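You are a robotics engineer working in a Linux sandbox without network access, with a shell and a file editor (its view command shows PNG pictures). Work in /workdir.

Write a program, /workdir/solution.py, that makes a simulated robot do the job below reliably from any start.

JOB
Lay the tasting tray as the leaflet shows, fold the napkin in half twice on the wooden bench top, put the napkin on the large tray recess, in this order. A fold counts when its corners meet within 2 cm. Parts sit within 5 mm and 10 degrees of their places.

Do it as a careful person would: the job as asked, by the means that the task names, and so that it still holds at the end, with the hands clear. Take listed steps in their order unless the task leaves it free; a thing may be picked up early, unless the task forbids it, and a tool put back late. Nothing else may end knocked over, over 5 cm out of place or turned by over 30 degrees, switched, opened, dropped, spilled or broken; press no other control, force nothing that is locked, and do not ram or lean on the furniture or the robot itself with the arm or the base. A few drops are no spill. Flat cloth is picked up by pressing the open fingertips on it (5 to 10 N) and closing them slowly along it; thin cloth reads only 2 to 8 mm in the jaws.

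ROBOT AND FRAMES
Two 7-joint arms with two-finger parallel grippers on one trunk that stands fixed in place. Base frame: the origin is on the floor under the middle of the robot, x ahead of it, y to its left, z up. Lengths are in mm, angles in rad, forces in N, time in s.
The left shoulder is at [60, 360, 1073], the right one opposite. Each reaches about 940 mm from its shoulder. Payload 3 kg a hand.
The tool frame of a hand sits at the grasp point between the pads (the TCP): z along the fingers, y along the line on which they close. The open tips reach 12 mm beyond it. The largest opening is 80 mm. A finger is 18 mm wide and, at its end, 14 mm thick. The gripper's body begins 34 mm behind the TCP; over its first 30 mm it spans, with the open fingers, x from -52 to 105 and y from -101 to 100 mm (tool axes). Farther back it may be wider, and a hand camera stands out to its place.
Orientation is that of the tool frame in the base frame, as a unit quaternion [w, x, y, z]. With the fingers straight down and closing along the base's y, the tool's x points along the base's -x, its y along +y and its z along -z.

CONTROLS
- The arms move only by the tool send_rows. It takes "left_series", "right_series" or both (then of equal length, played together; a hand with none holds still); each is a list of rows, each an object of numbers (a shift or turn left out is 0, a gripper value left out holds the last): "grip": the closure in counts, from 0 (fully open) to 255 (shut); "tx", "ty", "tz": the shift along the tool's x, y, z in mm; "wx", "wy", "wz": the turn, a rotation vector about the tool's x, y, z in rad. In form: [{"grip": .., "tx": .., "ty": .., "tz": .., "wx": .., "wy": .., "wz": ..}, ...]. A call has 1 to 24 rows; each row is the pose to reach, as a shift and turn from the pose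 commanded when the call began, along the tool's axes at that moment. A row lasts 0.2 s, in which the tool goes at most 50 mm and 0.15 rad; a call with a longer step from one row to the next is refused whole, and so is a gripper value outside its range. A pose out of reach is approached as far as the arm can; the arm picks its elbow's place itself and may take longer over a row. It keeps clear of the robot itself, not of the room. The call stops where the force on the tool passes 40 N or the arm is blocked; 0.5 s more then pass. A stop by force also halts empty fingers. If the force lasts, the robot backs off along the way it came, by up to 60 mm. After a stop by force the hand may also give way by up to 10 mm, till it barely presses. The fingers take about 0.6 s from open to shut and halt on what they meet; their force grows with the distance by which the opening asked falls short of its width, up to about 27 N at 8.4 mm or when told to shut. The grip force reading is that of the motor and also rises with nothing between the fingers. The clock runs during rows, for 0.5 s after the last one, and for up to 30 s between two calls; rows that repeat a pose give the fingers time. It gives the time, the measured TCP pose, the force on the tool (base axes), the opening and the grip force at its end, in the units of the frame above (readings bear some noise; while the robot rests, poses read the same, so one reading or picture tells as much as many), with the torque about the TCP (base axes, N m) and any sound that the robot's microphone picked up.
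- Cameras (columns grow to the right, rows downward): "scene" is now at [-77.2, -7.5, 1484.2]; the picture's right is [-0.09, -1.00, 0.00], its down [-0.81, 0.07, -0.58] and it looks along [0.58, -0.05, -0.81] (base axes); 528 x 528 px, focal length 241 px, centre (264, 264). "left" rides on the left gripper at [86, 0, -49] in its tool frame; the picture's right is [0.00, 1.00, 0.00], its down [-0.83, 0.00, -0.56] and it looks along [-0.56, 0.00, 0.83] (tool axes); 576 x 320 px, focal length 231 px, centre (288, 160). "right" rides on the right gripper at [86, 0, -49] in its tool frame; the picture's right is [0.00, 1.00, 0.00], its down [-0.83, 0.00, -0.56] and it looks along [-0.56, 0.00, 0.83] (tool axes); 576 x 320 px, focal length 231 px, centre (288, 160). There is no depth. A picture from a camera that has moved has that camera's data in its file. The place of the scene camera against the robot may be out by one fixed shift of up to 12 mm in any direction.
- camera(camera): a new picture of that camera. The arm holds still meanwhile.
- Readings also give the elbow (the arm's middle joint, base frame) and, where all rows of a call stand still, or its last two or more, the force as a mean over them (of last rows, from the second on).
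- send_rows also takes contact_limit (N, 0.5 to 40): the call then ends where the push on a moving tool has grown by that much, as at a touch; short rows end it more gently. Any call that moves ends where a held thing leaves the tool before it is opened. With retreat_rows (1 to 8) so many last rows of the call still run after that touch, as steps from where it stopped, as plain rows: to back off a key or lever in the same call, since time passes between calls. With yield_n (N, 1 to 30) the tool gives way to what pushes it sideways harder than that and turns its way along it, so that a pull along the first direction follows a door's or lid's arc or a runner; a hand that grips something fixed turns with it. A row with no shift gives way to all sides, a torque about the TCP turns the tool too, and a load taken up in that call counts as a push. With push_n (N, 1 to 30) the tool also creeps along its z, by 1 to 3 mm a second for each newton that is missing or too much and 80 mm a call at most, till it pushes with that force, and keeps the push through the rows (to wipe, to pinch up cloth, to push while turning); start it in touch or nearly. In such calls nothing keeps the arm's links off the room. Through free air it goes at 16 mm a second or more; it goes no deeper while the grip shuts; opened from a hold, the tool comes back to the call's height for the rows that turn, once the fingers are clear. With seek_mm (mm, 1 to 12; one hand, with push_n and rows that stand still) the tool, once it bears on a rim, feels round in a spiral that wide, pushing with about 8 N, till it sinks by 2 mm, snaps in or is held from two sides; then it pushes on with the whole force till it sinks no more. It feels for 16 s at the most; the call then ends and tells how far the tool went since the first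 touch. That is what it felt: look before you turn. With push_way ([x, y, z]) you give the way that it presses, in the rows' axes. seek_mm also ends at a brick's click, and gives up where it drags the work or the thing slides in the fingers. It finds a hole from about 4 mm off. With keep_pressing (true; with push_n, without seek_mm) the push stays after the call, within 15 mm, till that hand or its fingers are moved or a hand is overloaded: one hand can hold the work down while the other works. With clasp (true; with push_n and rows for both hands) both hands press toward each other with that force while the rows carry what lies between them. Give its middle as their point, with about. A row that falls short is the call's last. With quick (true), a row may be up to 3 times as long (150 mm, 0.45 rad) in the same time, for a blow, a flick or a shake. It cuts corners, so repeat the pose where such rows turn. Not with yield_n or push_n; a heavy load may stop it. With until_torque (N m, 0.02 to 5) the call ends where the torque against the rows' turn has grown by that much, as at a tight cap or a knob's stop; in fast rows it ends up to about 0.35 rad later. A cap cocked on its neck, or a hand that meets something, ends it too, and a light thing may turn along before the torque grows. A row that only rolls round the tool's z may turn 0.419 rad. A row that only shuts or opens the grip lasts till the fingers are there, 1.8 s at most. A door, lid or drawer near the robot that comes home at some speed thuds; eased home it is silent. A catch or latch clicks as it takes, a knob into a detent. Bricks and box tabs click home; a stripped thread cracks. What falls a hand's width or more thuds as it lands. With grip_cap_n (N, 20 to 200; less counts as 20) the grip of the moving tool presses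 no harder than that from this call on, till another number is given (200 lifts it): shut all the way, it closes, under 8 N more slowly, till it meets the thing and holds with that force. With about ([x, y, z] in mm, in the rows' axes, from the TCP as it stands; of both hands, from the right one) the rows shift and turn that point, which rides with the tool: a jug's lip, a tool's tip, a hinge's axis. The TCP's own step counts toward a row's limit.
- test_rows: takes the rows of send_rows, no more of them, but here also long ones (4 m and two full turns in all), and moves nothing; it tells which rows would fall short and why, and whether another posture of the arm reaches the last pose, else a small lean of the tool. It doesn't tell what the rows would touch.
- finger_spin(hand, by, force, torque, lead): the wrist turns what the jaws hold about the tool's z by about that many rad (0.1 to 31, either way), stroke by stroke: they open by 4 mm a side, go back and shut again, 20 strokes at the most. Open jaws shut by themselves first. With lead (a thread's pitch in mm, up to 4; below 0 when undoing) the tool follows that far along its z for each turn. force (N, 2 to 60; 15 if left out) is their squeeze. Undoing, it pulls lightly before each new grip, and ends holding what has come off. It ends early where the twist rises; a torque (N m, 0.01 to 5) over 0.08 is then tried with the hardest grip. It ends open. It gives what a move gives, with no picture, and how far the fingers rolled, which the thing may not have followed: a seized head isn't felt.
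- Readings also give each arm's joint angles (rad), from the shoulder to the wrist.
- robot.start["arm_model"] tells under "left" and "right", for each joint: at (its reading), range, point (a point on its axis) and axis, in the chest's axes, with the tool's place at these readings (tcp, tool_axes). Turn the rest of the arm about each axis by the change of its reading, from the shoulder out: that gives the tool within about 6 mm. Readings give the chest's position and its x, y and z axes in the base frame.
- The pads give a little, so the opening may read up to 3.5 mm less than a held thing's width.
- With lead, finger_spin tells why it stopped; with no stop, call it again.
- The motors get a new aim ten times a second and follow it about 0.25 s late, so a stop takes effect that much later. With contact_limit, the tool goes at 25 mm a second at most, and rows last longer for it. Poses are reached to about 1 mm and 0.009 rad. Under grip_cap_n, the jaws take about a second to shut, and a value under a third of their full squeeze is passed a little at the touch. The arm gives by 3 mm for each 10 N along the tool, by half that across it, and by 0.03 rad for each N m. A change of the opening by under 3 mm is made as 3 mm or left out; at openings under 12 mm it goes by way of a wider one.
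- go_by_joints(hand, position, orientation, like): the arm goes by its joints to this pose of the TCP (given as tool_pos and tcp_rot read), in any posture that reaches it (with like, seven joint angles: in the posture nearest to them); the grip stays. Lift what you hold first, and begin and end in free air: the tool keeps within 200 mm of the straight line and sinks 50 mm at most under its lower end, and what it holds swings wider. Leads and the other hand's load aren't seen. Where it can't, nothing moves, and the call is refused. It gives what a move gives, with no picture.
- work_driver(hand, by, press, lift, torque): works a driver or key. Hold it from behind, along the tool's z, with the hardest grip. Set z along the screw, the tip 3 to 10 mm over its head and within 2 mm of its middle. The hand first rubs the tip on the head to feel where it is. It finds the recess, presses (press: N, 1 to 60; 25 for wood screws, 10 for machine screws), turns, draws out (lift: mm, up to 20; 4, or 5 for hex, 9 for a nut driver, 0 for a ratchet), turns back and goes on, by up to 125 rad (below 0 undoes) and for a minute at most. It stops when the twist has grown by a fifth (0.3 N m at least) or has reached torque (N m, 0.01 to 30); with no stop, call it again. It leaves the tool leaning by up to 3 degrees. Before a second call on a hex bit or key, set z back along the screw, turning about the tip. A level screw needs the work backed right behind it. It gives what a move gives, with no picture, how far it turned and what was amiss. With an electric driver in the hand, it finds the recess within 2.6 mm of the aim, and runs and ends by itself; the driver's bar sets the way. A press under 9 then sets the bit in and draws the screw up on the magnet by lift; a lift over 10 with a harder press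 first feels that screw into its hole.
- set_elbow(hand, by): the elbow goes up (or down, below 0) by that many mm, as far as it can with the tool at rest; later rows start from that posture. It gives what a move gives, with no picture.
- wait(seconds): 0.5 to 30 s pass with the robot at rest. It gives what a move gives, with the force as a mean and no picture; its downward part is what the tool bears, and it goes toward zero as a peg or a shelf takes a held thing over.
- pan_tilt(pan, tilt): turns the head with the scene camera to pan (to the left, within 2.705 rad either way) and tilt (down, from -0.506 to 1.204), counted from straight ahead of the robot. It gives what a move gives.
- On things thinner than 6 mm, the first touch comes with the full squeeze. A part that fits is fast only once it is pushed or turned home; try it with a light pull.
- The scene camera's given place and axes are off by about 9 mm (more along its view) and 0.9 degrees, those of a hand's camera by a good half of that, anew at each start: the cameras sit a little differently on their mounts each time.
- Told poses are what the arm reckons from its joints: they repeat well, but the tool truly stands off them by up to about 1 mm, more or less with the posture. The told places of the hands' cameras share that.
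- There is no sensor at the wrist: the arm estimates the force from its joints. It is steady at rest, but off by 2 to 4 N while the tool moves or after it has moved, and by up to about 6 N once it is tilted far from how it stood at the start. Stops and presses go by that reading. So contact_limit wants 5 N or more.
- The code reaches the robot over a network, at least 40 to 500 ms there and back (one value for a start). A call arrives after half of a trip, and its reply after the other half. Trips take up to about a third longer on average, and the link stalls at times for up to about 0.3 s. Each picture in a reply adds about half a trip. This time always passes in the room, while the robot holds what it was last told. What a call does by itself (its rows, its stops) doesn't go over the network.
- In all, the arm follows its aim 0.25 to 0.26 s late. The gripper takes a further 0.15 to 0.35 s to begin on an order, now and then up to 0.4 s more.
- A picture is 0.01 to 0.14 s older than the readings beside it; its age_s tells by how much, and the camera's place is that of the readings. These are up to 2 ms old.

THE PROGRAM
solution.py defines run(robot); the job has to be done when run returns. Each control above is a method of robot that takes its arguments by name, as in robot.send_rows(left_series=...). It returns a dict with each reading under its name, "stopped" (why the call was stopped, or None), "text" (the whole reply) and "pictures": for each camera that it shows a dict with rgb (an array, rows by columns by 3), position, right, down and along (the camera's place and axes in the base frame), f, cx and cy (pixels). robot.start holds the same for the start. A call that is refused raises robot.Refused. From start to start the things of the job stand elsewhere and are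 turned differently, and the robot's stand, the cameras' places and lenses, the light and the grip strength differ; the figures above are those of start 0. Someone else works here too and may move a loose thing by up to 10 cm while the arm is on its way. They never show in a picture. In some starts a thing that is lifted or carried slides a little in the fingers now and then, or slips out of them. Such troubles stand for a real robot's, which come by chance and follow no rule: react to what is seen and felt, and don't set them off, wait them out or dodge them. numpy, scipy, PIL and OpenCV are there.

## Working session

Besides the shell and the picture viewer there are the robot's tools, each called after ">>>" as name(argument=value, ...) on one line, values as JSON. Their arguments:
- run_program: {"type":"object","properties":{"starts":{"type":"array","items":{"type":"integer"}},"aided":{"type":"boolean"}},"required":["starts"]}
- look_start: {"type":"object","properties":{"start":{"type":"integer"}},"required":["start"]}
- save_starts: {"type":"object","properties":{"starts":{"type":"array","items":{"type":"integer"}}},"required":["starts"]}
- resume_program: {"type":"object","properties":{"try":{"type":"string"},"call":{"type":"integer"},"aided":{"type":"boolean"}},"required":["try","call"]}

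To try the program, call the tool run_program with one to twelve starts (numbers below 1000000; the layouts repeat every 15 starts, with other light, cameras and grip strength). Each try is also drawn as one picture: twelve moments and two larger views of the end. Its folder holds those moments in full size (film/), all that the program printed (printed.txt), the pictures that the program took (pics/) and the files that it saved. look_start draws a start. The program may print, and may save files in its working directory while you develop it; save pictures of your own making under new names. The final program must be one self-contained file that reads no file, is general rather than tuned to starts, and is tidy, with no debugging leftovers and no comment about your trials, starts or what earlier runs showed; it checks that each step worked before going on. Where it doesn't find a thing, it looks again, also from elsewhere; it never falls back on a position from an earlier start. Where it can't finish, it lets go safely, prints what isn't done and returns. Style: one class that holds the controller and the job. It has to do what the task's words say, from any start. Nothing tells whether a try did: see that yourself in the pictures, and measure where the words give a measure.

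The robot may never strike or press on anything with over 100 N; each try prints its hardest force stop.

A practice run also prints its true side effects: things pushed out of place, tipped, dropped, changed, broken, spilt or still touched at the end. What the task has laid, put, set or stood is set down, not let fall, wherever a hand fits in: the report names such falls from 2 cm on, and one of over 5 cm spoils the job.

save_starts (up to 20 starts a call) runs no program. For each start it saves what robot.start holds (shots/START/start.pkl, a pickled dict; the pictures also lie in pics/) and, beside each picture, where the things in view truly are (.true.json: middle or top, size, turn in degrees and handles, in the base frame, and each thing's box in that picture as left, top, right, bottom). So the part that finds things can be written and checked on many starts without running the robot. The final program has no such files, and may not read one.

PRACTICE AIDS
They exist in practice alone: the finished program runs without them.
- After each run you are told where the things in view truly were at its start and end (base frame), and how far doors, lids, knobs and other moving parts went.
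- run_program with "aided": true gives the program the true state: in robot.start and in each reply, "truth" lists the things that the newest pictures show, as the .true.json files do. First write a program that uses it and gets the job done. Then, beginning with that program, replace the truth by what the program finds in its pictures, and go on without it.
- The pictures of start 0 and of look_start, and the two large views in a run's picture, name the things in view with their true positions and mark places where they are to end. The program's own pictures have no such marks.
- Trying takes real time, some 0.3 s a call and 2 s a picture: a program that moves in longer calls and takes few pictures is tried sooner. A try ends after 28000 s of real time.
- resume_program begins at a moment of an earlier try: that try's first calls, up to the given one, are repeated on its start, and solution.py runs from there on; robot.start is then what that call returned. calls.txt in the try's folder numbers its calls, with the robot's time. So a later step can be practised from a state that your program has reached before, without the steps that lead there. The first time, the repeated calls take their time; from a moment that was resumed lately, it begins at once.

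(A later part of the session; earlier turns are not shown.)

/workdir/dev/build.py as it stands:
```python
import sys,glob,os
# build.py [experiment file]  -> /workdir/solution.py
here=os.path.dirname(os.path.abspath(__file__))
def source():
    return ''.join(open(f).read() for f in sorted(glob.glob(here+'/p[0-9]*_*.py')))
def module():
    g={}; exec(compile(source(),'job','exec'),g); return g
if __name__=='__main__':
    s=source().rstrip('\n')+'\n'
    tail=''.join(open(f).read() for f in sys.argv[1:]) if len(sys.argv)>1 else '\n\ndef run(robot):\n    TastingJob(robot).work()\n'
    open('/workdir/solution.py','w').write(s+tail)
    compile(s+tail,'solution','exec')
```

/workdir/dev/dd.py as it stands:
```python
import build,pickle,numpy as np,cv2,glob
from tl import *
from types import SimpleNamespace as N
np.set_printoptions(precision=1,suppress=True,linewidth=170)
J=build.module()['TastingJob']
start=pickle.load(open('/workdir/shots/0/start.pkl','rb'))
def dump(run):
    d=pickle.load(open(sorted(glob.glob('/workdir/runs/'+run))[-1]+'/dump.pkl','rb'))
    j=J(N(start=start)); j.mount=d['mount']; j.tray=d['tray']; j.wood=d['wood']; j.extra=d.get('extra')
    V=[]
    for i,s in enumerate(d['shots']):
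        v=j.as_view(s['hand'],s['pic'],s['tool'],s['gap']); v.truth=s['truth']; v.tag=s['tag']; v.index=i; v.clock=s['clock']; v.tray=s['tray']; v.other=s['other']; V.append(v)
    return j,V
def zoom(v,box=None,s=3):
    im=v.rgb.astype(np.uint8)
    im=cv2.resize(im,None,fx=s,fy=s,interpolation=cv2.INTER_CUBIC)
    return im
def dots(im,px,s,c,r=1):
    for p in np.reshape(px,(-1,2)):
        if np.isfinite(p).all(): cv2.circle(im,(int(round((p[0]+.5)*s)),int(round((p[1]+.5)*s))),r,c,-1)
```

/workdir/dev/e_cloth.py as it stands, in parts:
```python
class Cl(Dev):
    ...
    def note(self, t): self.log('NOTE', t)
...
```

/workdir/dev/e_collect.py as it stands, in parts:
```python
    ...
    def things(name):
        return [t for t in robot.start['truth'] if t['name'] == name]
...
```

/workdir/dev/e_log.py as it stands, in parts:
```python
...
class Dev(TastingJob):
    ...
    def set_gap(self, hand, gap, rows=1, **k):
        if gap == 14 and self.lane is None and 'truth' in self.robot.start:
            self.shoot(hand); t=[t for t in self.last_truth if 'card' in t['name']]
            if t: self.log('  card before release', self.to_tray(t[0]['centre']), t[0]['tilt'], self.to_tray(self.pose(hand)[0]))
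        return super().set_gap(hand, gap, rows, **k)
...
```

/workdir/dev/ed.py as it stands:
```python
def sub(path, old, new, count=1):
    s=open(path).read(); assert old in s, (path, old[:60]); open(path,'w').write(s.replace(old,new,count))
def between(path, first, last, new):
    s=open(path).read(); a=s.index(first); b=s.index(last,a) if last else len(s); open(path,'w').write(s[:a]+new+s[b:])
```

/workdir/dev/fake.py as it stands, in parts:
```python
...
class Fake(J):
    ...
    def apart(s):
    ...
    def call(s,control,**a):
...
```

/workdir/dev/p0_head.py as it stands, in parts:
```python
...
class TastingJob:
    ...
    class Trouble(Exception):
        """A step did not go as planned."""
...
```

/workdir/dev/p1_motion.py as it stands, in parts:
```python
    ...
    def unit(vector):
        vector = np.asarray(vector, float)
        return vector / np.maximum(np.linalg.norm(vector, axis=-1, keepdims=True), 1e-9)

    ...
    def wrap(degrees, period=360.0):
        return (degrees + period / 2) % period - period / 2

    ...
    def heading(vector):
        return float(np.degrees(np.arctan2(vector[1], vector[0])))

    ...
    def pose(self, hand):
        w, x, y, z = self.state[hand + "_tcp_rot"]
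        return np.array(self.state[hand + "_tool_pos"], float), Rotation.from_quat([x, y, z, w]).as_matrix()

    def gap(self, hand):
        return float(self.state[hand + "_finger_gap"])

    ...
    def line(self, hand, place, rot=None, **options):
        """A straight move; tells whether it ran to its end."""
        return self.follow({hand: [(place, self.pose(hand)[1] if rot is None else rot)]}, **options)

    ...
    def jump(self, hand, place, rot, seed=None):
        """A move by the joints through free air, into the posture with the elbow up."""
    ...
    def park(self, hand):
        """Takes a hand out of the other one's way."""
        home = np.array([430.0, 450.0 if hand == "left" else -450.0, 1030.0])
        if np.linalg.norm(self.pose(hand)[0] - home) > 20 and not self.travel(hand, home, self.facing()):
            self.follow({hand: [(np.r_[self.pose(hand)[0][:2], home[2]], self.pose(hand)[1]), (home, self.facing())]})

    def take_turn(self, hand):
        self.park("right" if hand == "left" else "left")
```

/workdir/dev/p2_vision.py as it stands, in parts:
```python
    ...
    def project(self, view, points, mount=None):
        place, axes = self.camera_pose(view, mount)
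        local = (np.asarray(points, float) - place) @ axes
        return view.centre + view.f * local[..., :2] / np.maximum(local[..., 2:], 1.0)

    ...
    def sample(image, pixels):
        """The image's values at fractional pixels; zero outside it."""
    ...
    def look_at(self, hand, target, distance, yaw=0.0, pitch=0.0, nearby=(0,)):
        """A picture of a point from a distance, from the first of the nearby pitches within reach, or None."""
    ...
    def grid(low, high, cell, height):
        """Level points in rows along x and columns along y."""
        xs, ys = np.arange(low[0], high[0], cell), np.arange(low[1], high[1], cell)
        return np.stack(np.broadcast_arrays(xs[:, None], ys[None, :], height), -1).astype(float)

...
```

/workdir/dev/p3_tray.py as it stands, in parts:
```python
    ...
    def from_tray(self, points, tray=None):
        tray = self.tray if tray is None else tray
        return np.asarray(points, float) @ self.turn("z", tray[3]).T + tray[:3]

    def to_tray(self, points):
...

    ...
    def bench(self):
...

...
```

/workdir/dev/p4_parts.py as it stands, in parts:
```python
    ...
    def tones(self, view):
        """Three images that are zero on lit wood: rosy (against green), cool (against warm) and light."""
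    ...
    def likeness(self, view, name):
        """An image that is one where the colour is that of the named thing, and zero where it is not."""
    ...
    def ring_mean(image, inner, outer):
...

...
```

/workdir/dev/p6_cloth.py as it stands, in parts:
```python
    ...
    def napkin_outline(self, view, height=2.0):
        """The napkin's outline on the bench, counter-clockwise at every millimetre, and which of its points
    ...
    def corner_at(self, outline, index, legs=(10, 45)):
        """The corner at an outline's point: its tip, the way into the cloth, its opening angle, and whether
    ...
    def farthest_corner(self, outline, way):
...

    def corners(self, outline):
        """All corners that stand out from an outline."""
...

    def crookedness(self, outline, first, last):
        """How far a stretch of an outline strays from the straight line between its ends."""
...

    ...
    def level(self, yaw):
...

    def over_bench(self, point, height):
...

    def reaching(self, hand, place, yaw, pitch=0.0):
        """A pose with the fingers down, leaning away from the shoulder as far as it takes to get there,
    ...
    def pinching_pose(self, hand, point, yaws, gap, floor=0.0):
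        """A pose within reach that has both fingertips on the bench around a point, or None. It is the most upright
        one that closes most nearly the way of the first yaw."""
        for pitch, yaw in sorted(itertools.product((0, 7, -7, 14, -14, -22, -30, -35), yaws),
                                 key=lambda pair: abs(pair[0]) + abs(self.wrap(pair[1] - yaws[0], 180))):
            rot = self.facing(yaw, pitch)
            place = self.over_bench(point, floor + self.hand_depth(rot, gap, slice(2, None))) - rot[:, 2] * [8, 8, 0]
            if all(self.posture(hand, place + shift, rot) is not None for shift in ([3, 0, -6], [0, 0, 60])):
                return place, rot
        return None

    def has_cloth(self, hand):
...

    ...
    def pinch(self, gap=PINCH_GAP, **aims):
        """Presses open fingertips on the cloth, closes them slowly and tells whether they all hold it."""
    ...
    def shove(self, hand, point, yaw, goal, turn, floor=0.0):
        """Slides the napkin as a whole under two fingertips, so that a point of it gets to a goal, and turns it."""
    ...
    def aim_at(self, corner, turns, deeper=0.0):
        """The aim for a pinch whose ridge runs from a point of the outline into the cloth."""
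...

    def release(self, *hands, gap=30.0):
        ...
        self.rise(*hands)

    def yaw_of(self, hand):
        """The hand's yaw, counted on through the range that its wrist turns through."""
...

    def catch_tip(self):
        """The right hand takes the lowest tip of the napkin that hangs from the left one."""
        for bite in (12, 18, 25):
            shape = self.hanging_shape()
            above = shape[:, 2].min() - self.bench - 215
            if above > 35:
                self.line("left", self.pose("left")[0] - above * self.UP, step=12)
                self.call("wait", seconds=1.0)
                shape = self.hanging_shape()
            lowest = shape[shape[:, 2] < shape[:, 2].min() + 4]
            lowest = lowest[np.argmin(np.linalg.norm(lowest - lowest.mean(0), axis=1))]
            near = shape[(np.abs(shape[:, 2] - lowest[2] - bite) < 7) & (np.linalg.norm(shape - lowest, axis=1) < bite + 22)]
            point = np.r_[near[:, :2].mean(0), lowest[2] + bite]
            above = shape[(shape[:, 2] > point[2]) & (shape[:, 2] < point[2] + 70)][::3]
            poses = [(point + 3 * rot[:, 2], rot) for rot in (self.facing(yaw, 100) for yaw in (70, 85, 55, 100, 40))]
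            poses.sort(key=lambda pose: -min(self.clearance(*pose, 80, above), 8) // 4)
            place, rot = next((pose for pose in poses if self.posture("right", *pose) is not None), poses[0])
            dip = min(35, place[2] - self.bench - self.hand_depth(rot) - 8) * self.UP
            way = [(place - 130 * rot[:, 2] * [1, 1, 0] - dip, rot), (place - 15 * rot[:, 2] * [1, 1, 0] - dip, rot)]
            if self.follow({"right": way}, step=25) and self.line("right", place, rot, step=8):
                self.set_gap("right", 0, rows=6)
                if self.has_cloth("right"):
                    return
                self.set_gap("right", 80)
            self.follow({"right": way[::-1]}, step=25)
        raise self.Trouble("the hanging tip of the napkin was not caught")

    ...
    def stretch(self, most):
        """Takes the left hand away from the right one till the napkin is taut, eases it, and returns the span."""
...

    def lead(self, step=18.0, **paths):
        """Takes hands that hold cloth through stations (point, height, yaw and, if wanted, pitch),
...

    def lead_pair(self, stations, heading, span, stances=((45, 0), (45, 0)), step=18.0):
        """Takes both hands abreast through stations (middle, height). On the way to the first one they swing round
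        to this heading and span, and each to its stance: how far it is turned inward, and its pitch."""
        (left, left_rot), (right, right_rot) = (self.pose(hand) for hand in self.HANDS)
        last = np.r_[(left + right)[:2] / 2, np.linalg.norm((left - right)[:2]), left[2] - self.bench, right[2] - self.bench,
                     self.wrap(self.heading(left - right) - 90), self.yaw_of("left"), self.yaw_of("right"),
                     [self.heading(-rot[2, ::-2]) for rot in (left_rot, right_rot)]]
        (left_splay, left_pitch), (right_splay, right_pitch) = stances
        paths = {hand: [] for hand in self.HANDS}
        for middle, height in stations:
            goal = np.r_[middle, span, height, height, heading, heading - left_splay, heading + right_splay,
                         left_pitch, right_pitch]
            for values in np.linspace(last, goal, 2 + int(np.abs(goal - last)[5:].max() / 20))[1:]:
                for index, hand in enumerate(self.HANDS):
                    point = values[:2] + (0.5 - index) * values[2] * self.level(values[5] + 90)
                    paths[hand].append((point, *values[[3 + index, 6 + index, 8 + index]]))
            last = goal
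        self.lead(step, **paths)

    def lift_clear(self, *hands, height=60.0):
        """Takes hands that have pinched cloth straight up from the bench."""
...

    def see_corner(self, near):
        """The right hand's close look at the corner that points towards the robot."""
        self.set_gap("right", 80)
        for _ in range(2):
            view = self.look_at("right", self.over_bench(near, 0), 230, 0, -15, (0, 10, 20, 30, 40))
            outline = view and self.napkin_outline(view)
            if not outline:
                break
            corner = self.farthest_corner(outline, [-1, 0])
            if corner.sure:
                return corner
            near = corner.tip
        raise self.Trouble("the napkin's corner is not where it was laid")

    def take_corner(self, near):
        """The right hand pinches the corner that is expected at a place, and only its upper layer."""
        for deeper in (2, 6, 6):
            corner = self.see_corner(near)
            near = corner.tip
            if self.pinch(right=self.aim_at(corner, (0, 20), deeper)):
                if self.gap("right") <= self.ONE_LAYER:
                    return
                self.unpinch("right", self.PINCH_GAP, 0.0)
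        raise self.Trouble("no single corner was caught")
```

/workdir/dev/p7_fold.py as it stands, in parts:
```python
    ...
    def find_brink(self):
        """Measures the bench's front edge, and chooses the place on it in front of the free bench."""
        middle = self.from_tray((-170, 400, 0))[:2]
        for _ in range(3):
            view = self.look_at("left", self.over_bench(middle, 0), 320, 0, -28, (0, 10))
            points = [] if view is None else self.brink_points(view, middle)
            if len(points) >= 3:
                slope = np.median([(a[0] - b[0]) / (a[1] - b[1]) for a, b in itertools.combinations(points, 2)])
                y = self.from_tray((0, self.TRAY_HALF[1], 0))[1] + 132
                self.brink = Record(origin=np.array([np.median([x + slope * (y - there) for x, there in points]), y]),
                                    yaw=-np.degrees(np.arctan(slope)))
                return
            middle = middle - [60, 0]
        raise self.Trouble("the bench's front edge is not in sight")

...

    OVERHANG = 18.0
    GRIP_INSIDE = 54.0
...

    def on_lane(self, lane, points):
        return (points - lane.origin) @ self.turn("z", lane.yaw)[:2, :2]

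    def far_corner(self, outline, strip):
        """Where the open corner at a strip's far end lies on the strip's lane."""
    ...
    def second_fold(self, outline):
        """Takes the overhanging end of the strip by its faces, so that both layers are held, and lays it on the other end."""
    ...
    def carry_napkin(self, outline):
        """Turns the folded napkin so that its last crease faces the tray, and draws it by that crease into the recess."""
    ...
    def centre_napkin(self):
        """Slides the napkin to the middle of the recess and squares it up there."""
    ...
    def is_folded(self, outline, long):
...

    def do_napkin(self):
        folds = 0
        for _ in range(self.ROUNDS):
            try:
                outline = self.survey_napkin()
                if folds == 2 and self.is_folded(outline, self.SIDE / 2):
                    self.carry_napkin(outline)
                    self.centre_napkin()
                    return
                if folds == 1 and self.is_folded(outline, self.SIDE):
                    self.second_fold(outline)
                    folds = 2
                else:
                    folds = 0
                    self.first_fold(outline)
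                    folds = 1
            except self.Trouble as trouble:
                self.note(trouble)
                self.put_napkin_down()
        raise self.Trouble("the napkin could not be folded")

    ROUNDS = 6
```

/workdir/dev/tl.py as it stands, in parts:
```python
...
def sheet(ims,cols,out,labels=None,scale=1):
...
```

```bash
cd /workdir/dev; cp p6_cloth.py old8_p6.txt; cp p7_fold.py old8_p7.txt; cat > /tmp/new7.py <<'E'
    # ------------------------------------------------------------------ the free bench

    SIDE = 311.0

    def find_brink(self, views):
        """The bench's front edge: the strongest line across the pictures that they all show in the same place."""
        middle = self.from_tray((-250, 410, 0))[:2]
        cells = self.grid(middle + [-130, -120], middle + [110, 120], 1.0, self.bench)
        steps = np.inf
        for view in views:
            pixels = self.project(view, cells)
            bands = np.median(self.sample(self.tones(view), pixels).reshape(len(cells), -1, 30, 3), 2)
            seen = ndimage.minimum_filter1d(self.sample(view.clear, pixels).reshape(len(cells), -1, 30).min(2), 13, axis=0)
            slopes = ndimage.gaussian_filter1d(bands * [3, 3, 1], 2.0, axis=0, order=1)
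            steps = np.minimum(steps, np.linalg.norm(slopes, axis=-1) * (seen > 0.99))
        strength = np.median(ndimage.maximum_filter1d(steps, 9, axis=0), 1)
        rows = np.flatnonzero(strength > 0.7 * strength.max())
        if strength.max() < 0.012:
            raise self.Trouble("the bench's front edge is not in sight")
        first = max(rows[0] - 4, 0)
        points = [cells[first + row, 30 * band + 15, :2] for band, row in enumerate(np.argmax(steps[first:first + 20], 0))]
        slope = np.median([(a[0] - b[0]) / (a[1] - b[1]) for a, b in itertools.combinations(points, 2)])
        y = self.from_tray((0, self.TRAY_HALF[1], 0))[1] + 132
        self.brink = Record(origin=np.array([np.median([x + slope * (y - there) for x, there in points]), y]),
                            yaw=-np.degrees(np.arctan(slope)))

    def find_lane(self, view):
        """Chooses the widest lane of bare bench that leads from the front edge past the tray's left end."""
        cells = self.grid(self.brink.origin + [8, -200], self.brink.origin + [400, 480], 2.0, self.bench + 2)
        pixels = self.project(view, cells)
        rosy, cool, light = np.moveaxis(self.sample(self.tones(view), pixels), -1, 0)
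        napkin = ndimage.binary_opening(self.sample(self.likeness(view, "napkin"), pixels) > 0.3, iterations=3)
        napkin = ndimage.binary_dilation(ndimage.binary_fill_holes(napkin), iterations=14)
        rough = np.abs(light - ndimage.median_filter(light, 15)) > 0.2
        seen = ndimage.binary_erosion(self.sample(view.clear, pixels) > 0.99, iterations=3, border_value=1)
        taken = ((np.abs(rosy) > 0.07) | (np.abs(cool) > 0.13) | rough) & seen & ~napkin
        taken &= self.ring_mean(taken.astype(np.float32), 0, 4) > 0.2
        taken |= (np.abs(self.to_tray(cells)[..., :2]) < self.TRAY_HALF).all(-1)
        others, lanes = cells[taken][:, :2], []
        for turn in (0, -3, -6):
            lane = Record(origin=self.spot(self.brink, 0, 65), yaw=self.brink.yaw + turn, others=cKDTree(others))
            along, across = self.on_lane(lane, others).T
            across = across[along < self.SIDE]
            left, right = across[across > 0].min(initial=230), across[across < 0].max(initial=-230)
            # The cloth may run over the rim of the low plate on its right, but not over the light things on its left.
            shift = max(right + self.SIDE / 2 + 10, 0 - 60)
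            lane.origin = self.spot(self.brink, 0, 65 + min(shift, left - self.SIDE / 2 - 12))
            lanes.append((left - right + turn, turn, lane))
        self.lane = max(lanes)[2]

    def spot(self, lane, along, across=0.0):
        """A point of a lane: along it from the bench's front edge, and to the left of its middle."""
        return lane.origin + along * self.level(lane.yaw) + across * self.level(lane.yaw + 90)

    def on_lane(self, lane, points):
        return (points - lane.origin) @ self.turn("z", lane.yaw)[:2, :2]

    def along(self, lane, stations, span, stances, across=0.0, step=14.0):
        """Takes both hands through stations (along, height) of a lane, a span apart."""
        self.lead_pair([(self.spot(lane, along, across), height) for along, height in stations], lane.yaw, span,
                       stances, step)

    def survey_bench(self):
        """Finds the bench's front edge and the free lane, once the parts have left it."""
        self.take_turn("left")
        self.set_gap("left", 80)
        for back in (0, 50):
            views = [self.look_at("left", self.over_bench(self.from_tray((x - back, 410, 0)), 0), 350, 0, pitch, (0, 10))
                     for x, pitch in ((-220, -28), (-130, -20))]
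            try:
                if all(views):
                    self.find_brink(views)
                    return self.find_lane(views[1])
            except self.Trouble:
                continue
        raise self.Trouble("the bench's front edge is not in sight")

    def survey_napkin(self, near=None):
        """The napkin's whole outline, seen from above with both hands out of the way."""
        self.take_turn("left")
        self.set_gap("left", 80)
        places = [self.spot(self.lane, *place) for place in ((215, 15), (130, 90), (260, -150), (110, -150))]
        places, outline = places if near is None else [near] + places, None
        while places:
            view = self.look_at("left", self.over_bench(places.pop(0), 0), 380, 0, -15, (0, 10, 20))
            if view is None:
                continue
            last, outline = outline, self.napkin_outline(view) or outline
            if outline and (outline.sure.mean() > 0.97 or last):
                break
            if outline:
                places.insert(0, outline.points.mean(0) + [20, 0])
        if outline is None:
            raise self.Trouble("the napkin is not in sight")
        return outline

    # ------------------------------------------------------------------ spreading the napkin

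    def rim_hold(self, outline):
        """The aim for the left hand's pinch on the rim, a hand's width from one of the corners: best on a straight edge
        beside a square corner, and clear of other things."""
        holds = []
        for corner, side in itertools.product(self.corners(outline), (-1, 1)):
            flaws = (self.crookedness(outline, corner.index + 8 * side, corner.index + 90 * side)
                     + abs(corner.opening - 90) / 6 + min(corner.blunt, 12) / 2 + 20 * (not corner.sure))
            holds.append((flaws, self.corner_at(outline, (corner.index + 65 * side) % len(outline.points), (2, 20))))
        for _, hold in sorted(holds, key=lambda entry: entry[0]):
            aim = self.aim_at(hold, (0, 180))
            if (self.lane.others.query(aim[0])[0] > 40 and self.on_lane(self.brink, aim[0])[0] > 40
                    and self.pinching_pose("left", *aim, self.PINCH_GAP)):
                return aim
        return outline.points.mean(0), (0, -45, -90)

    def hang_up(self, outline):
        """The left hand lifts the napkin by its rim, and the right one takes the corner that then hangs lowest.
        Returns the left hand's stance."""
        if not self.pinch(left=self.rim_hold(outline)):
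            raise self.Trouble("the pinch at the napkin's rim caught nothing")
        yaw = float(np.clip(self.yaw_of("left"), -170, 70))
        self.lift_clear("left")
        self.lead(25, left=[((outline.points.mean(0) + self.spot(self.lane, 200)) / 2, 360, yaw),
                            (self.spot(self.brink, 90, -30), 570, yaw)])
        self.call("wait", seconds=1.5)
        self.catch_tip()
        return -yaw, 0

    def draw_tip(self, span, stance):
        """Draws what hangs between the hands over the bench's front edge, so that its lowest corner lies flat.
        The left hand then lets go."""
        stances = stance, self.CORNER_STANCE
        self.along(self.brink, [(-55, 330), (-55, 130), (60, 110)], span, stances, 20, step=18)
        self.lead_pair([(self.spot(self.brink, 265, 10), 110)], -8, span - 5, stances, step=14)
        self.lead(left=[(self.spot(self.brink, 290, min(span / 2 - 30, 130)), 40, -stance[0])])
        self.release("left")

    def draw_tail(self, hand):
        """Lets the napkin hang from one hand and draws it over the bench's front edge, so that its lowest corner lies flat."""
        yaw = 60 if hand == "right" else -60
        self.lead(20, **{hand: [(self.spot(self.brink, along, across), height, yaw) for along, across, height in (
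            (40, 40, 470), (-35, 100, 470), (-35, 100, 320), (255, -45, 265))]})

    CORNER_STANCE = (90, 30)

    def take_two_corners(self, outline):
        """Gets two neighbouring corners into the hands and returns the span at which the edge between them is taut.
        The right hand keeps its corner, while the left one moves on to the corner that hangs lowest."""
        stance = self.hang_up(outline)
        length = self.span()
        self.along(self.brink, [(70, 340)], length - 60, (stance, (80, 75)), 10, step=20)
        self.along(self.brink, [(60, 340)], length - 40, (stance, self.CORNER_STANCE), 10)
        span = self.stretch(length + 50)
        for _ in range(4):
            if span > 315:
                self.call("wait", seconds=1.0)
                self.draw_tip(span, stance)
                self.take_corner(self.spot(self.brink, 95, 20))
            else:
                self.along(self.brink, [(70, 470)], min(span, 220), (stance, self.CORNER_STANCE), 110, step=20)
                self.release("left", gap=60)
                self.park("left")
                self.draw_tail("right")
                self.take_corner(self.spot(self.brink, 60, 40))
            stance = (70, 0)
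            self.lift_clear(*self.HANDS)
            self.along(self.brink, [(150, 260), (60, 340)], 222, (stance, self.CORNER_STANCE), 10, step=18)
            span = self.stretch(445)
            if 225 < span < 305 and self.gap("left") <= self.ONE_LAYER:
                return span
        raise self.Trouble("no two neighbouring corners were caught")

    def spread_napkin(self, outline):
        """Opens the napkin and draws it over the bench's front edge, which smooths it, till it lies on the lane."""
        span = self.take_two_corners(outline)
        stances = (60, 15), (90, 25)
        self.along(self.lane, [(-65, 330)], span, stances, step=18)
        self.call("wait", seconds=1.0)
        self.along(self.lane, [(-65, 170), (90, 170), (205, 150), (250, 50)], span, stances)
        self.release(*self.HANDS)

    def put_napkin_down(self):
        """Gives up any hold on the napkin, and not before it lies on the bench."""
        holders = [hand for hand in self.HANDS if self.has_cloth(hand)]
        if holders and max(self.pose(hand)[0][2] for hand in holders) > self.bench + 100:
            holder = holders[0]
            self.release(*(hand for hand in self.HANDS if hand != holder), gap=60)
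            self.take_turn(holder)
            if self.pose(holder)[0][2] < self.bench + 300:
                self.line(holder, self.over_bench(self.pose(holder)[0], 300))
            self.jump(holder, *self.reaching(holder, self.over_bench(self.spot(self.brink, 60, 40), 470), 0))
            try:
                self.draw_tail(holder)
            except self.Trouble:
                self.line(holder, self.over_bench(self.spot(self.brink, 150, 20), 265))
            self.line(holder, self.over_bench(self.pose(holder)[0] - [20, 0, 0], 60), step=20)
        self.release(*self.HANDS)

    # ------------------------------------------------------------------ folding the napkin

    def side_middles(self, outline):
        """The middles of the left and the right edge of the napkin as it lies spread on the lane, each with the way
        into the cloth; or None if it does not lie spread."""
        middles = []
        for side in (1, -1):
            corner = self.farthest_corner(outline, -self.level(self.lane.yaw - 45 * side))
            first, last = (corner.index - side * steps for steps in (10, int(self.SIDE / 2) + 15))
            edge = np.take(outline.points, np.arange(min(first, last), max(first, last)), 0, mode="wrap")
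            way = side * self.unit(edge[:len(edge) // 2].mean(0) - edge[len(edge) // 2:].mean(0))
            if not corner.clean or self.crookedness(outline, first, last) > 8:
                return None
            tip = edge[np.argmin(np.abs((edge - corner.tip) @ way - self.SIDE / 2))]
            middles.append(Record(tip=tip, inward=self.level(self.heading(way) - 90 * side), corner=corner.tip))
        left, right = middles
        near, middle = (np.linalg.norm(step) - self.SIDE for step in (left.corner - right.corner, left.tip - right.tip))
        return middles if abs(near) < 15 and -35 < middle < 10 else None

    RIDGE_GAP = 44.0

    def first_fold(self, middles):
        """Lifts the napkin by the middles of two opposite edges, and lays the two halves that then hang side by side
        on the bench, one upon the other."""
        if not self.pinch(self.RIDGE_GAP, **{hand: self.aim_at(middle, (0,), 6) for hand, middle in zip(self.HANDS, middles)}):
            raise self.Trouble("the pinch at the napkin's edge caught nothing")
        stances = (90, 0), (90, 0)
        self.lift_clear(*self.HANDS)
        self.along(self.lane, [(150, 200)], self.span(), stances, step=10)
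        span = self.stretch(self.SIDE - 2 * (self.PINCH_DEPTH + 6) + 12)
        self.along(self.lane, [(-35, 200)], span, stances)
        self.call("wait", seconds=1.0)
        self.along(self.lane, [(-35, 70), (20, 45), (185, 28)], span, stances, step=10)
        self.release(*self.HANDS, gap=20)

E
python3 - <<'E'
s=open('p7_fold.py').read()
i=s.index('    OVERHANG = 18.0')
rest=s[i:]
rest=rest.replace('''    def on_lane(self, lane, points):
        return (points - lane.origin) @ self.turn("z", lane.yaw)[:2, :2]

''','')
open('p7_fold.py','w').write(open('/tmp/new7.py').read()+rest)
from ed import *
sub('p7_fold.py','OVERHANG = 18.0','OVERHANG = 22.0')
sub('p7_fold.py','''        for _ in range(3):
            self.shove("left", middle - 50''','''        if abs(self.wrap(yaw - self.brink.yaw, 180)) > 30:
            goal = self.spot(self.lane, 235, -10)
            self.shove("left", middle, yaw - 90, goal, 0)
            middle = goal
        for _ in range(3):
            self.shove("left", middle - 50''')
between('p7_fold.py','    def do_napkin(self):','    ROUNDS','''    def do_napkin(self):
        self.survey_bench()
        folds, near = 0, None
        for _ in range(self.ROUNDS):
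            try:
                outline = self.survey_napkin(near)
                near = self.spot(self.lane, 150)
                if folds == 2 and self.is_folded(outline, self.SIDE / 2):
                    self.carry_napkin(outline)
                    self.centre_napkin()
                    return
                if folds == 1 and self.is_folded(outline, self.SIDE):
                    self.second_fold(outline)
                    folds = 2
                    continue
                folds, middles = 0, self.side_middles(outline)
                if middles:
                    self.first_fold(middles)
                    folds = 1
                else:
                    self.spread_napkin(outline)
            except self.Trouble as trouble:
                self.note(trouble)
                self.put_napkin_down()
        raise self.Trouble("the napkin could not be folded")

''')
sub('p6_cloth.py','for yaw in (70, 85, 55, 100, 40)','for yaw in (70, 85, 58, 100)')
sub('p6_cloth.py','def lead_pair(self, stations, heading, span, stances=((45, 0), (45, 0)), step=18.0):','def lead_pair(self, stations, heading, span, stances, step=18.0):')
sub('p6_cloth.py','(0, 7, -7, 14, -14, -22, -30, -35)','(0, 7, -7, 14, -14, 22, -22, -30, -35)')
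between('p6_cloth.py','    def see_corner(self, near):','        raise self.Trouble("no single corner was caught")','''    def see_corner(self, near):
        """A close look at the corner that points towards the robot."""
        self.set_gap("left", 80)
        for _ in range(2):
            view = self.look_at("left", self.over_bench(near, 0), 230, 0, -15, (0, 10, 20, 30, 40))
            outline = view and self.napkin_outline(view)
            if not outline:
                break
            corner = self.farthest_corner(outline, [-1, 0])
            if corner.sure:
                return corner
            near = corner.tip
        raise self.Trouble("the napkin's corner is not where it was laid")

    def take_corner(self, near):
        """The left hand pinches the corner that is expected at a place."""
        for deeper in (0, 4):
            corner = self.see_corner(near)
            near = corner.tip
            if self.pinch(left=self.aim_at(corner, (0, -25), deeper)):
                return
''')
sub('p6_cloth.py','"no single corner was caught"','"the pinch at a corner caught nothing"')
E
grep -n "def release" -A5 p6_cloth.py; cat e_6.py; cat fake.py | head -60
```

```text
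175:    def release(self, *hands, gap=30.0):
176-        self.call("send_rows", **{hand + "_series": [{"grip": self.counts(max(g, self.gap(hand)))}
177-                                                     for g in np.linspace(10, gap, 4)] for hand in hands})
178-        self.rise(*hands)
179-
180-    def yaw_of(self, hand):


def run(robot):
    j = Cl(robot)
    try:
        j.lay_tray(j.calibrate())
        j.log('LAID')
        j.do_napkin()
        j.final()
    except Exception:
        j.log(traceback.format_exc())
    j.dump()
# a kinematic stand-in for the robot, to check reach and code paths of the napkin moves offline
import sys
from dd import *
from scipy.spatial.transform import Rotation as Ro
class Fake(J):
    def __init__(s, run):
        j,V=dump(run); J.__init__(s,N(start=dict(start),Refused=KeyError)); s.mount,s.tray,s.wood=j.mount,j.tray,j.wood
        s.state=dict(start); s.V=V; s.bad=0
    def put(s,h,p,R,tag=''):
        q=s.posture(h,p,R,s.joints(h)) if tag!='jump' else None
        if q is None: q=s.posture(h,p,R)
        if q is None: s.bad+=1; print('  UNREACH',h,p.round(),'yaw %.0f'%(s.heading(R[:,1])-90),'lean %.0f'%np.degrees(np.arccos(-R[2,2]))); q=s.joints(h)
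        x,y,z,w=Ro.from_matrix(R).as_quat(); s.state[h+'_tool_pos']=p; s.state[h+'_tcp_rot']=[w,x,y,z]; s.state[h+'_joint angles']=q
    def apart(s):
        # least distance between hand boxes (sampled), and between wrist/forearm axes
        P=[]
        (pl,Rl),(pr,Rr)=s.pose('left'),s.pose('right')
        pts=np.concatenate([np.stack(np.meshgrid(*[np.linspace(a,b,6) for a,b in zip(*bx)]),-1).reshape(-1,3) for bx in s.hand_boxes(3)])
        d=min(s.clearance(pl,Rl,3,pr+pts@Rr.T),s.clearance(pr,Rr,3,pl+pts@Rl.T))
        for h in s.HANDS:
            t,R,pt,ax=s.forward(h,s.joints(h)); c=[pt[3],pt[5],t-R[:,2]*225,t-R[:,2]*120]
            P.append(np.concatenate([np.linspace(a,b,8) for a,b in zip(c,c[1:])]))
        return d,np.linalg.norm(P[0][:,None]-P[1],axis=-1).min()
    def call(s,control,**a):
        s.state['stopped']=None
        if control=='go_by_joints':
            w,x,y,z=a['orientation']; s.put(a['hand'],np.array(a['position']),Ro.from_quat([x,y,z,w]).as_matrix(),'jump')
        if control=='send_rows':
            B={h:s.pose(h) for h in s.HANDS if h+'_series' in a}; n=len(a[next(iter(B))+'_series']); worst=[1e9,1e9]; lean={h:0 for h in B}
            for i in range(n):
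                for h,(p,R) in B.items():
                    r=a[h+'_series'][i]; g=lambda *k:np.array([r.get(x,0.) for x in k])
                    if i%3==2 or i==n-1: s.put(h,p+R@g('tx','ty','tz'),R@Ro.from_rotvec(g('wx','wy','wz')).as_matrix()); lean[h]=max(lean[h],np.degrees(np.arccos(min(1,-s.pose(h)[1][2,2]))))
                    if 'grip' in r: s.state[h+'_finger_gap']=max(2,80*(1-r['grip']/255)); s.state[h+'_grasp_force']=20*(r['grip']>250)
                if i%3==2 or i==n-1: worst=np.minimum(worst,s.apart())
            if worst[0]<-5 or worst[1]<185: print('   near',np.round(worst),{h:(round(lean[h]),s.pose(h)[0].round().tolist()) for h in B})
        return True
    def C(s,tip,yaw): return N(tip=np.array(tip,float),inward=s.level(yaw),sure=True,clean=True,opening=90,blunt=0,index=0)
    def shoot(s,h): return None
    def see_corner(s,h,near,yaw):
        s.set_gap(h,80); s.look_at(h,s.over_bench(near,0),230,yaw,-15,(0,10,20,30,40)); return s.C(near-(25 if s.stage!='f2' else 35)*s.level(yaw),yaw)
    def hanging_shape(s):
        top=s.pose('left')[0]
        for yaw in (112,52,82):
            s.shot=False; s.look_at("right", s.over_bench(top, 220), 280, yaw, 70, (0, -8)); 
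            if not s.shot: print('  NO VIEW',yaw)
        return np.array([top+[x*h/90+s.off[0],y*h/90+s.off[1],h-s.length] for h in range(0,120,3) for x in(-30,0,30) for y in(-30,0,30)])
    def shoot(s,h): s.shot=True
    def stretch(s,most):
        (l,R),r=s.pose('left'),s.pose('right')[0]; s.line('left',r+s.unit(l-r)*(most-45),R); return s.span()
    def rim_hold(s,o): return s.C(o.points.mean(0)+[-50,0],s.ry)
    def napkin_outline(s,*a): return True
    def near_corners(s,o,yaw):
        if yaw<-60: return [s.C(s.from_tray((x,190,0))[:2],0) for x in (80,-72)]
        return [s.C(s.spot(s.lane,s.t,a),0) for a in (152,-152)]
    def rectangle(s,o): return N(middle=o.points.mean(0),yaw=s.sq,long=160)
if __name__=='__main__':
  for run in sys.argv[1:]:
    f=Fake(run); v=[v for v in f.V if 'survey' in v.tag] or [v for v in f.V if v.hand=='left']
    J.find_lane(f,v[0]); TL=f.from_tray((0,212.5,0))[1]; print(run,'lane',f.lane.origin,f.brink.origin,'TL %.0f'%TL); f.stage=''
```

```bash
cd /workdir/dev; cat > t_lane.py <<'E'
from dd import *
import time,sys
BY={0:370,1:370,2:370,3:370,4:320,5:270,6:370,7:420,8:370,9:370,10:370,11:370,12:320,13:320,14:320}
ims=[];lab=[]
for run in sys.argv[1:]:
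    j,V=dump(run); by=BY[int(run.split('start')[1])%15]
    W=[v for v in V if 'survey' in v.tag][:2]
    if len(W)<2: continue
    j.tray=W[0].tray
    t=time.time(); j.find_brink(W); j.find_lane(W[1])
    al,ac=j.on_lane(j.lane,j.lane.others.data).T; ac=ac[al<311]
    print(run,j.brink.origin,'%.1f'%j.brink.yaw,'lane',j.lane.origin-[0,by],'%.0f'%j.lane.yaw,'L %.0f R %.0f'%(ac[ac>0].min(initial=999),ac[ac<0].max()),'%.1fs'%(time.time()-t))
    from sv import top
    box=(530,950,by-420,by+140); im=top(j,W[1],0.6,box); P=lambda p:(int((box[3]-p[1])*.6),int((box[1]-p[0])*.6))
    for p in j.lane.others.data[::3]: cv2.circle(im,P(p),0,(255,0,0))
    cv2.polylines(im,[np.array([P(j.spot(j.lane,a,b)) for a,b in((0,155),(311,155),(311,-155),(0,-155))])],True,(0,255,0))
    ims.append(im); lab.append(run)
sheet(ims,5,'/tmp/a.png',lab,1)
E
python3 t_lane.py 052_start3 052_start4 052_start9 052_start12 052_start13 052_start14 042_start1 042_start2 042_start5 042_start6 042_start7 042_start8 042_start11 039_start0 039_start7
```

```text
052_start3 [579.8  85.2] -0.0 lane [ 579.8 -370.3] 0 L 2 R -0 0.2s
052_start4 [550.2 110.2] 0.3 lane [ 549.9 -156. ] 0 L 168 R -152 0.2s
052_start9 [551.  157.6] -0.0 lane [ 551.  -153.9] 0 L 168 R -143 0.2sTraceback (most recent call last):
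  File "/workdir/dev/t_lane.py", line 10, in <module>
    t=time.time(); j.find_brink(W); j.find_lane(W[1])
                   ~~~~~~~~~~~~^^^
  File "job", line 1641, in find_brink
ValueError: cannot reshape array of size 173520 into shape (240,newaxis,30,3)
```

View /tmp/a.png

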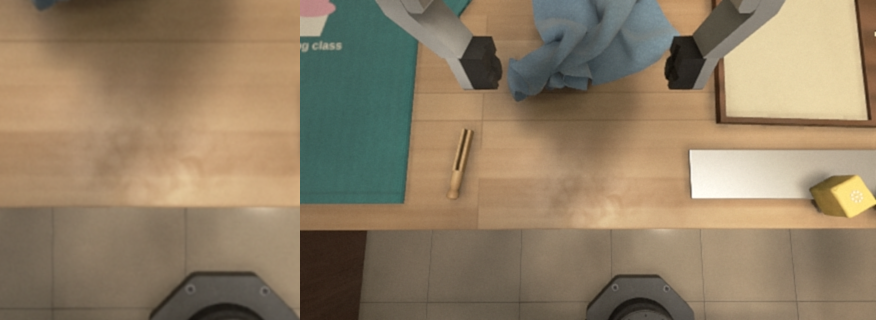

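```bash
cd /workdir/dev; python3 - <<'E'
from ed import *
sub('p7_fold.py','''        middle = self.from_tray((-250, 410, 0))[:2]
''','''        middle = np.round(self.from_tray((-250, 410, 0))[:2])
''')
sub('p7_fold.py','''        y = self.from_tray((0, self.TRAY_HALF[1], 0))[1] + 132
        self.brink = Record(origin=np.array([np.median([x + slope * (y - there) for x, there in points]), y]),
                            yaw=-np.degrees(np.arctan(slope)))''','''        self.brink = Record(origin=np.array([np.median([x + slope * (middle[1] - y) for x, y in points]), middle[1]]),
                            yaw=-np.degrees(np.arctan(slope)))
        self.brink.strength = strength.max()''')
sub('p7_fold.py','self.brink.origin + [8, -200], self.brink.origin + [400, 480]','self.brink.origin + [12, -300], self.brink.origin + [400, 420]')
between('p7_fold.py','        others, lanes = cells[taken]','    def spot(','''        others = cells[taken][:, :2]

        def crowding(lane):
            """The cloth may run over the rim of the low plate on its right, but not over the light things on its left."""
            along, across = self.on_lane(lane, others).T
            across = across[along < self.SIDE]
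            left, right = (self.SIDE / 2 + 12 - np.abs(across[side * across > 0]).min(initial=999) for side in (1, -1))
            return 4 * max(left, 0) + max(right, 0) + 0.02 * lane.origin[1] + 0.7 * (self.brink.yaw - lane.yaw)

        self.lane = min((Record(origin=self.spot(self.brink, 0, across), yaw=self.brink.yaw + turn)
                         for across in range(-100, 140, 3) for turn in (0, -3, -6)), key=crowding)
        self.lane.others = cKDTree(others)
        self.brink.origin = self.lane.origin - 60 * self.level(self.brink.yaw + 90)

''')
E
sed -i "s/'%.1fs'%(time.time()-t))/'%.1fs'%(time.time()-t),'%.3f'%j.brink.strength)/" t_lane.py
python3 t_lane.py 052_start3 052_start4 052_start9 052_start12 052_start13 052_start14 042_start1 042_start2 042_start5 042_start6 042_start7 042_start8 042_start11 039_start0 039_start7
```

```text
052_start3 [580. 155.] -0.0 lane [ 580. -155.] 0 L 168 R -2 0.3s 0.022
052_start4 [550. 104.] -0.0 lane [ 550. -156.] 0 L 168 R -152 0.3s 0.059
052_start9 [551. 155.] -0.0 lane [ 551. -155.] 0 L 168 R -140 0.3s 0.053
052_start12 [550.5 104. ] -0.0 lane [ 550.5 -156. ] 0 L 168 R -152 0.3s 0.057
052_start13 [549.7 103. ] 0.3 lane [ 549.4 -157. ] 0 L 168 R -149 0.3s 0.057
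052_start14 [581. 104.] -0.0 lane [ 581. -156.] 0 L 169 R -143 0.3s 0.014
042_start1 [704. 154.] 0.1 lane [ 703.9 -156. ] 0 L 167 R -55 0.3s 0.025
042_start2 [548.8 166. ] 0.3 lane [ 548.5 -144. ] -6 L 167 R -160 0.3s 0.053
042_start5 [551.8  53. ] 0.3 lane [ 551.5 -157. ] 0 L 167 R -150 0.3s 0.054
042_start6 [549. 161.] -0.0 lane [ 549. -149.] -3 L 168 R -164 0.3s 0.060
042_start7 [550.5 201. ] 0.4 lane [ 550.1 -159. ] 0 L 168 R -149 0.3s 0.059
042_start8 [550. 152.] -0.0 lane [ 550. -158.] 0 L 169 R -155 0.2s 0.054
042_start11 [551.9 155. ] 0.3 lane [ 551.6 -155. ] 0 L 167 R -152 0.3s 0.053
039_start0 [550. 154.] -0.0 lane [ 550. -156.] 0 L 169 R -139 0.3s 0.054
039_start7 [550. 216.] -0.0 lane [ 550. -144.] -6 L 167 R -153 0.3s 0.061
```

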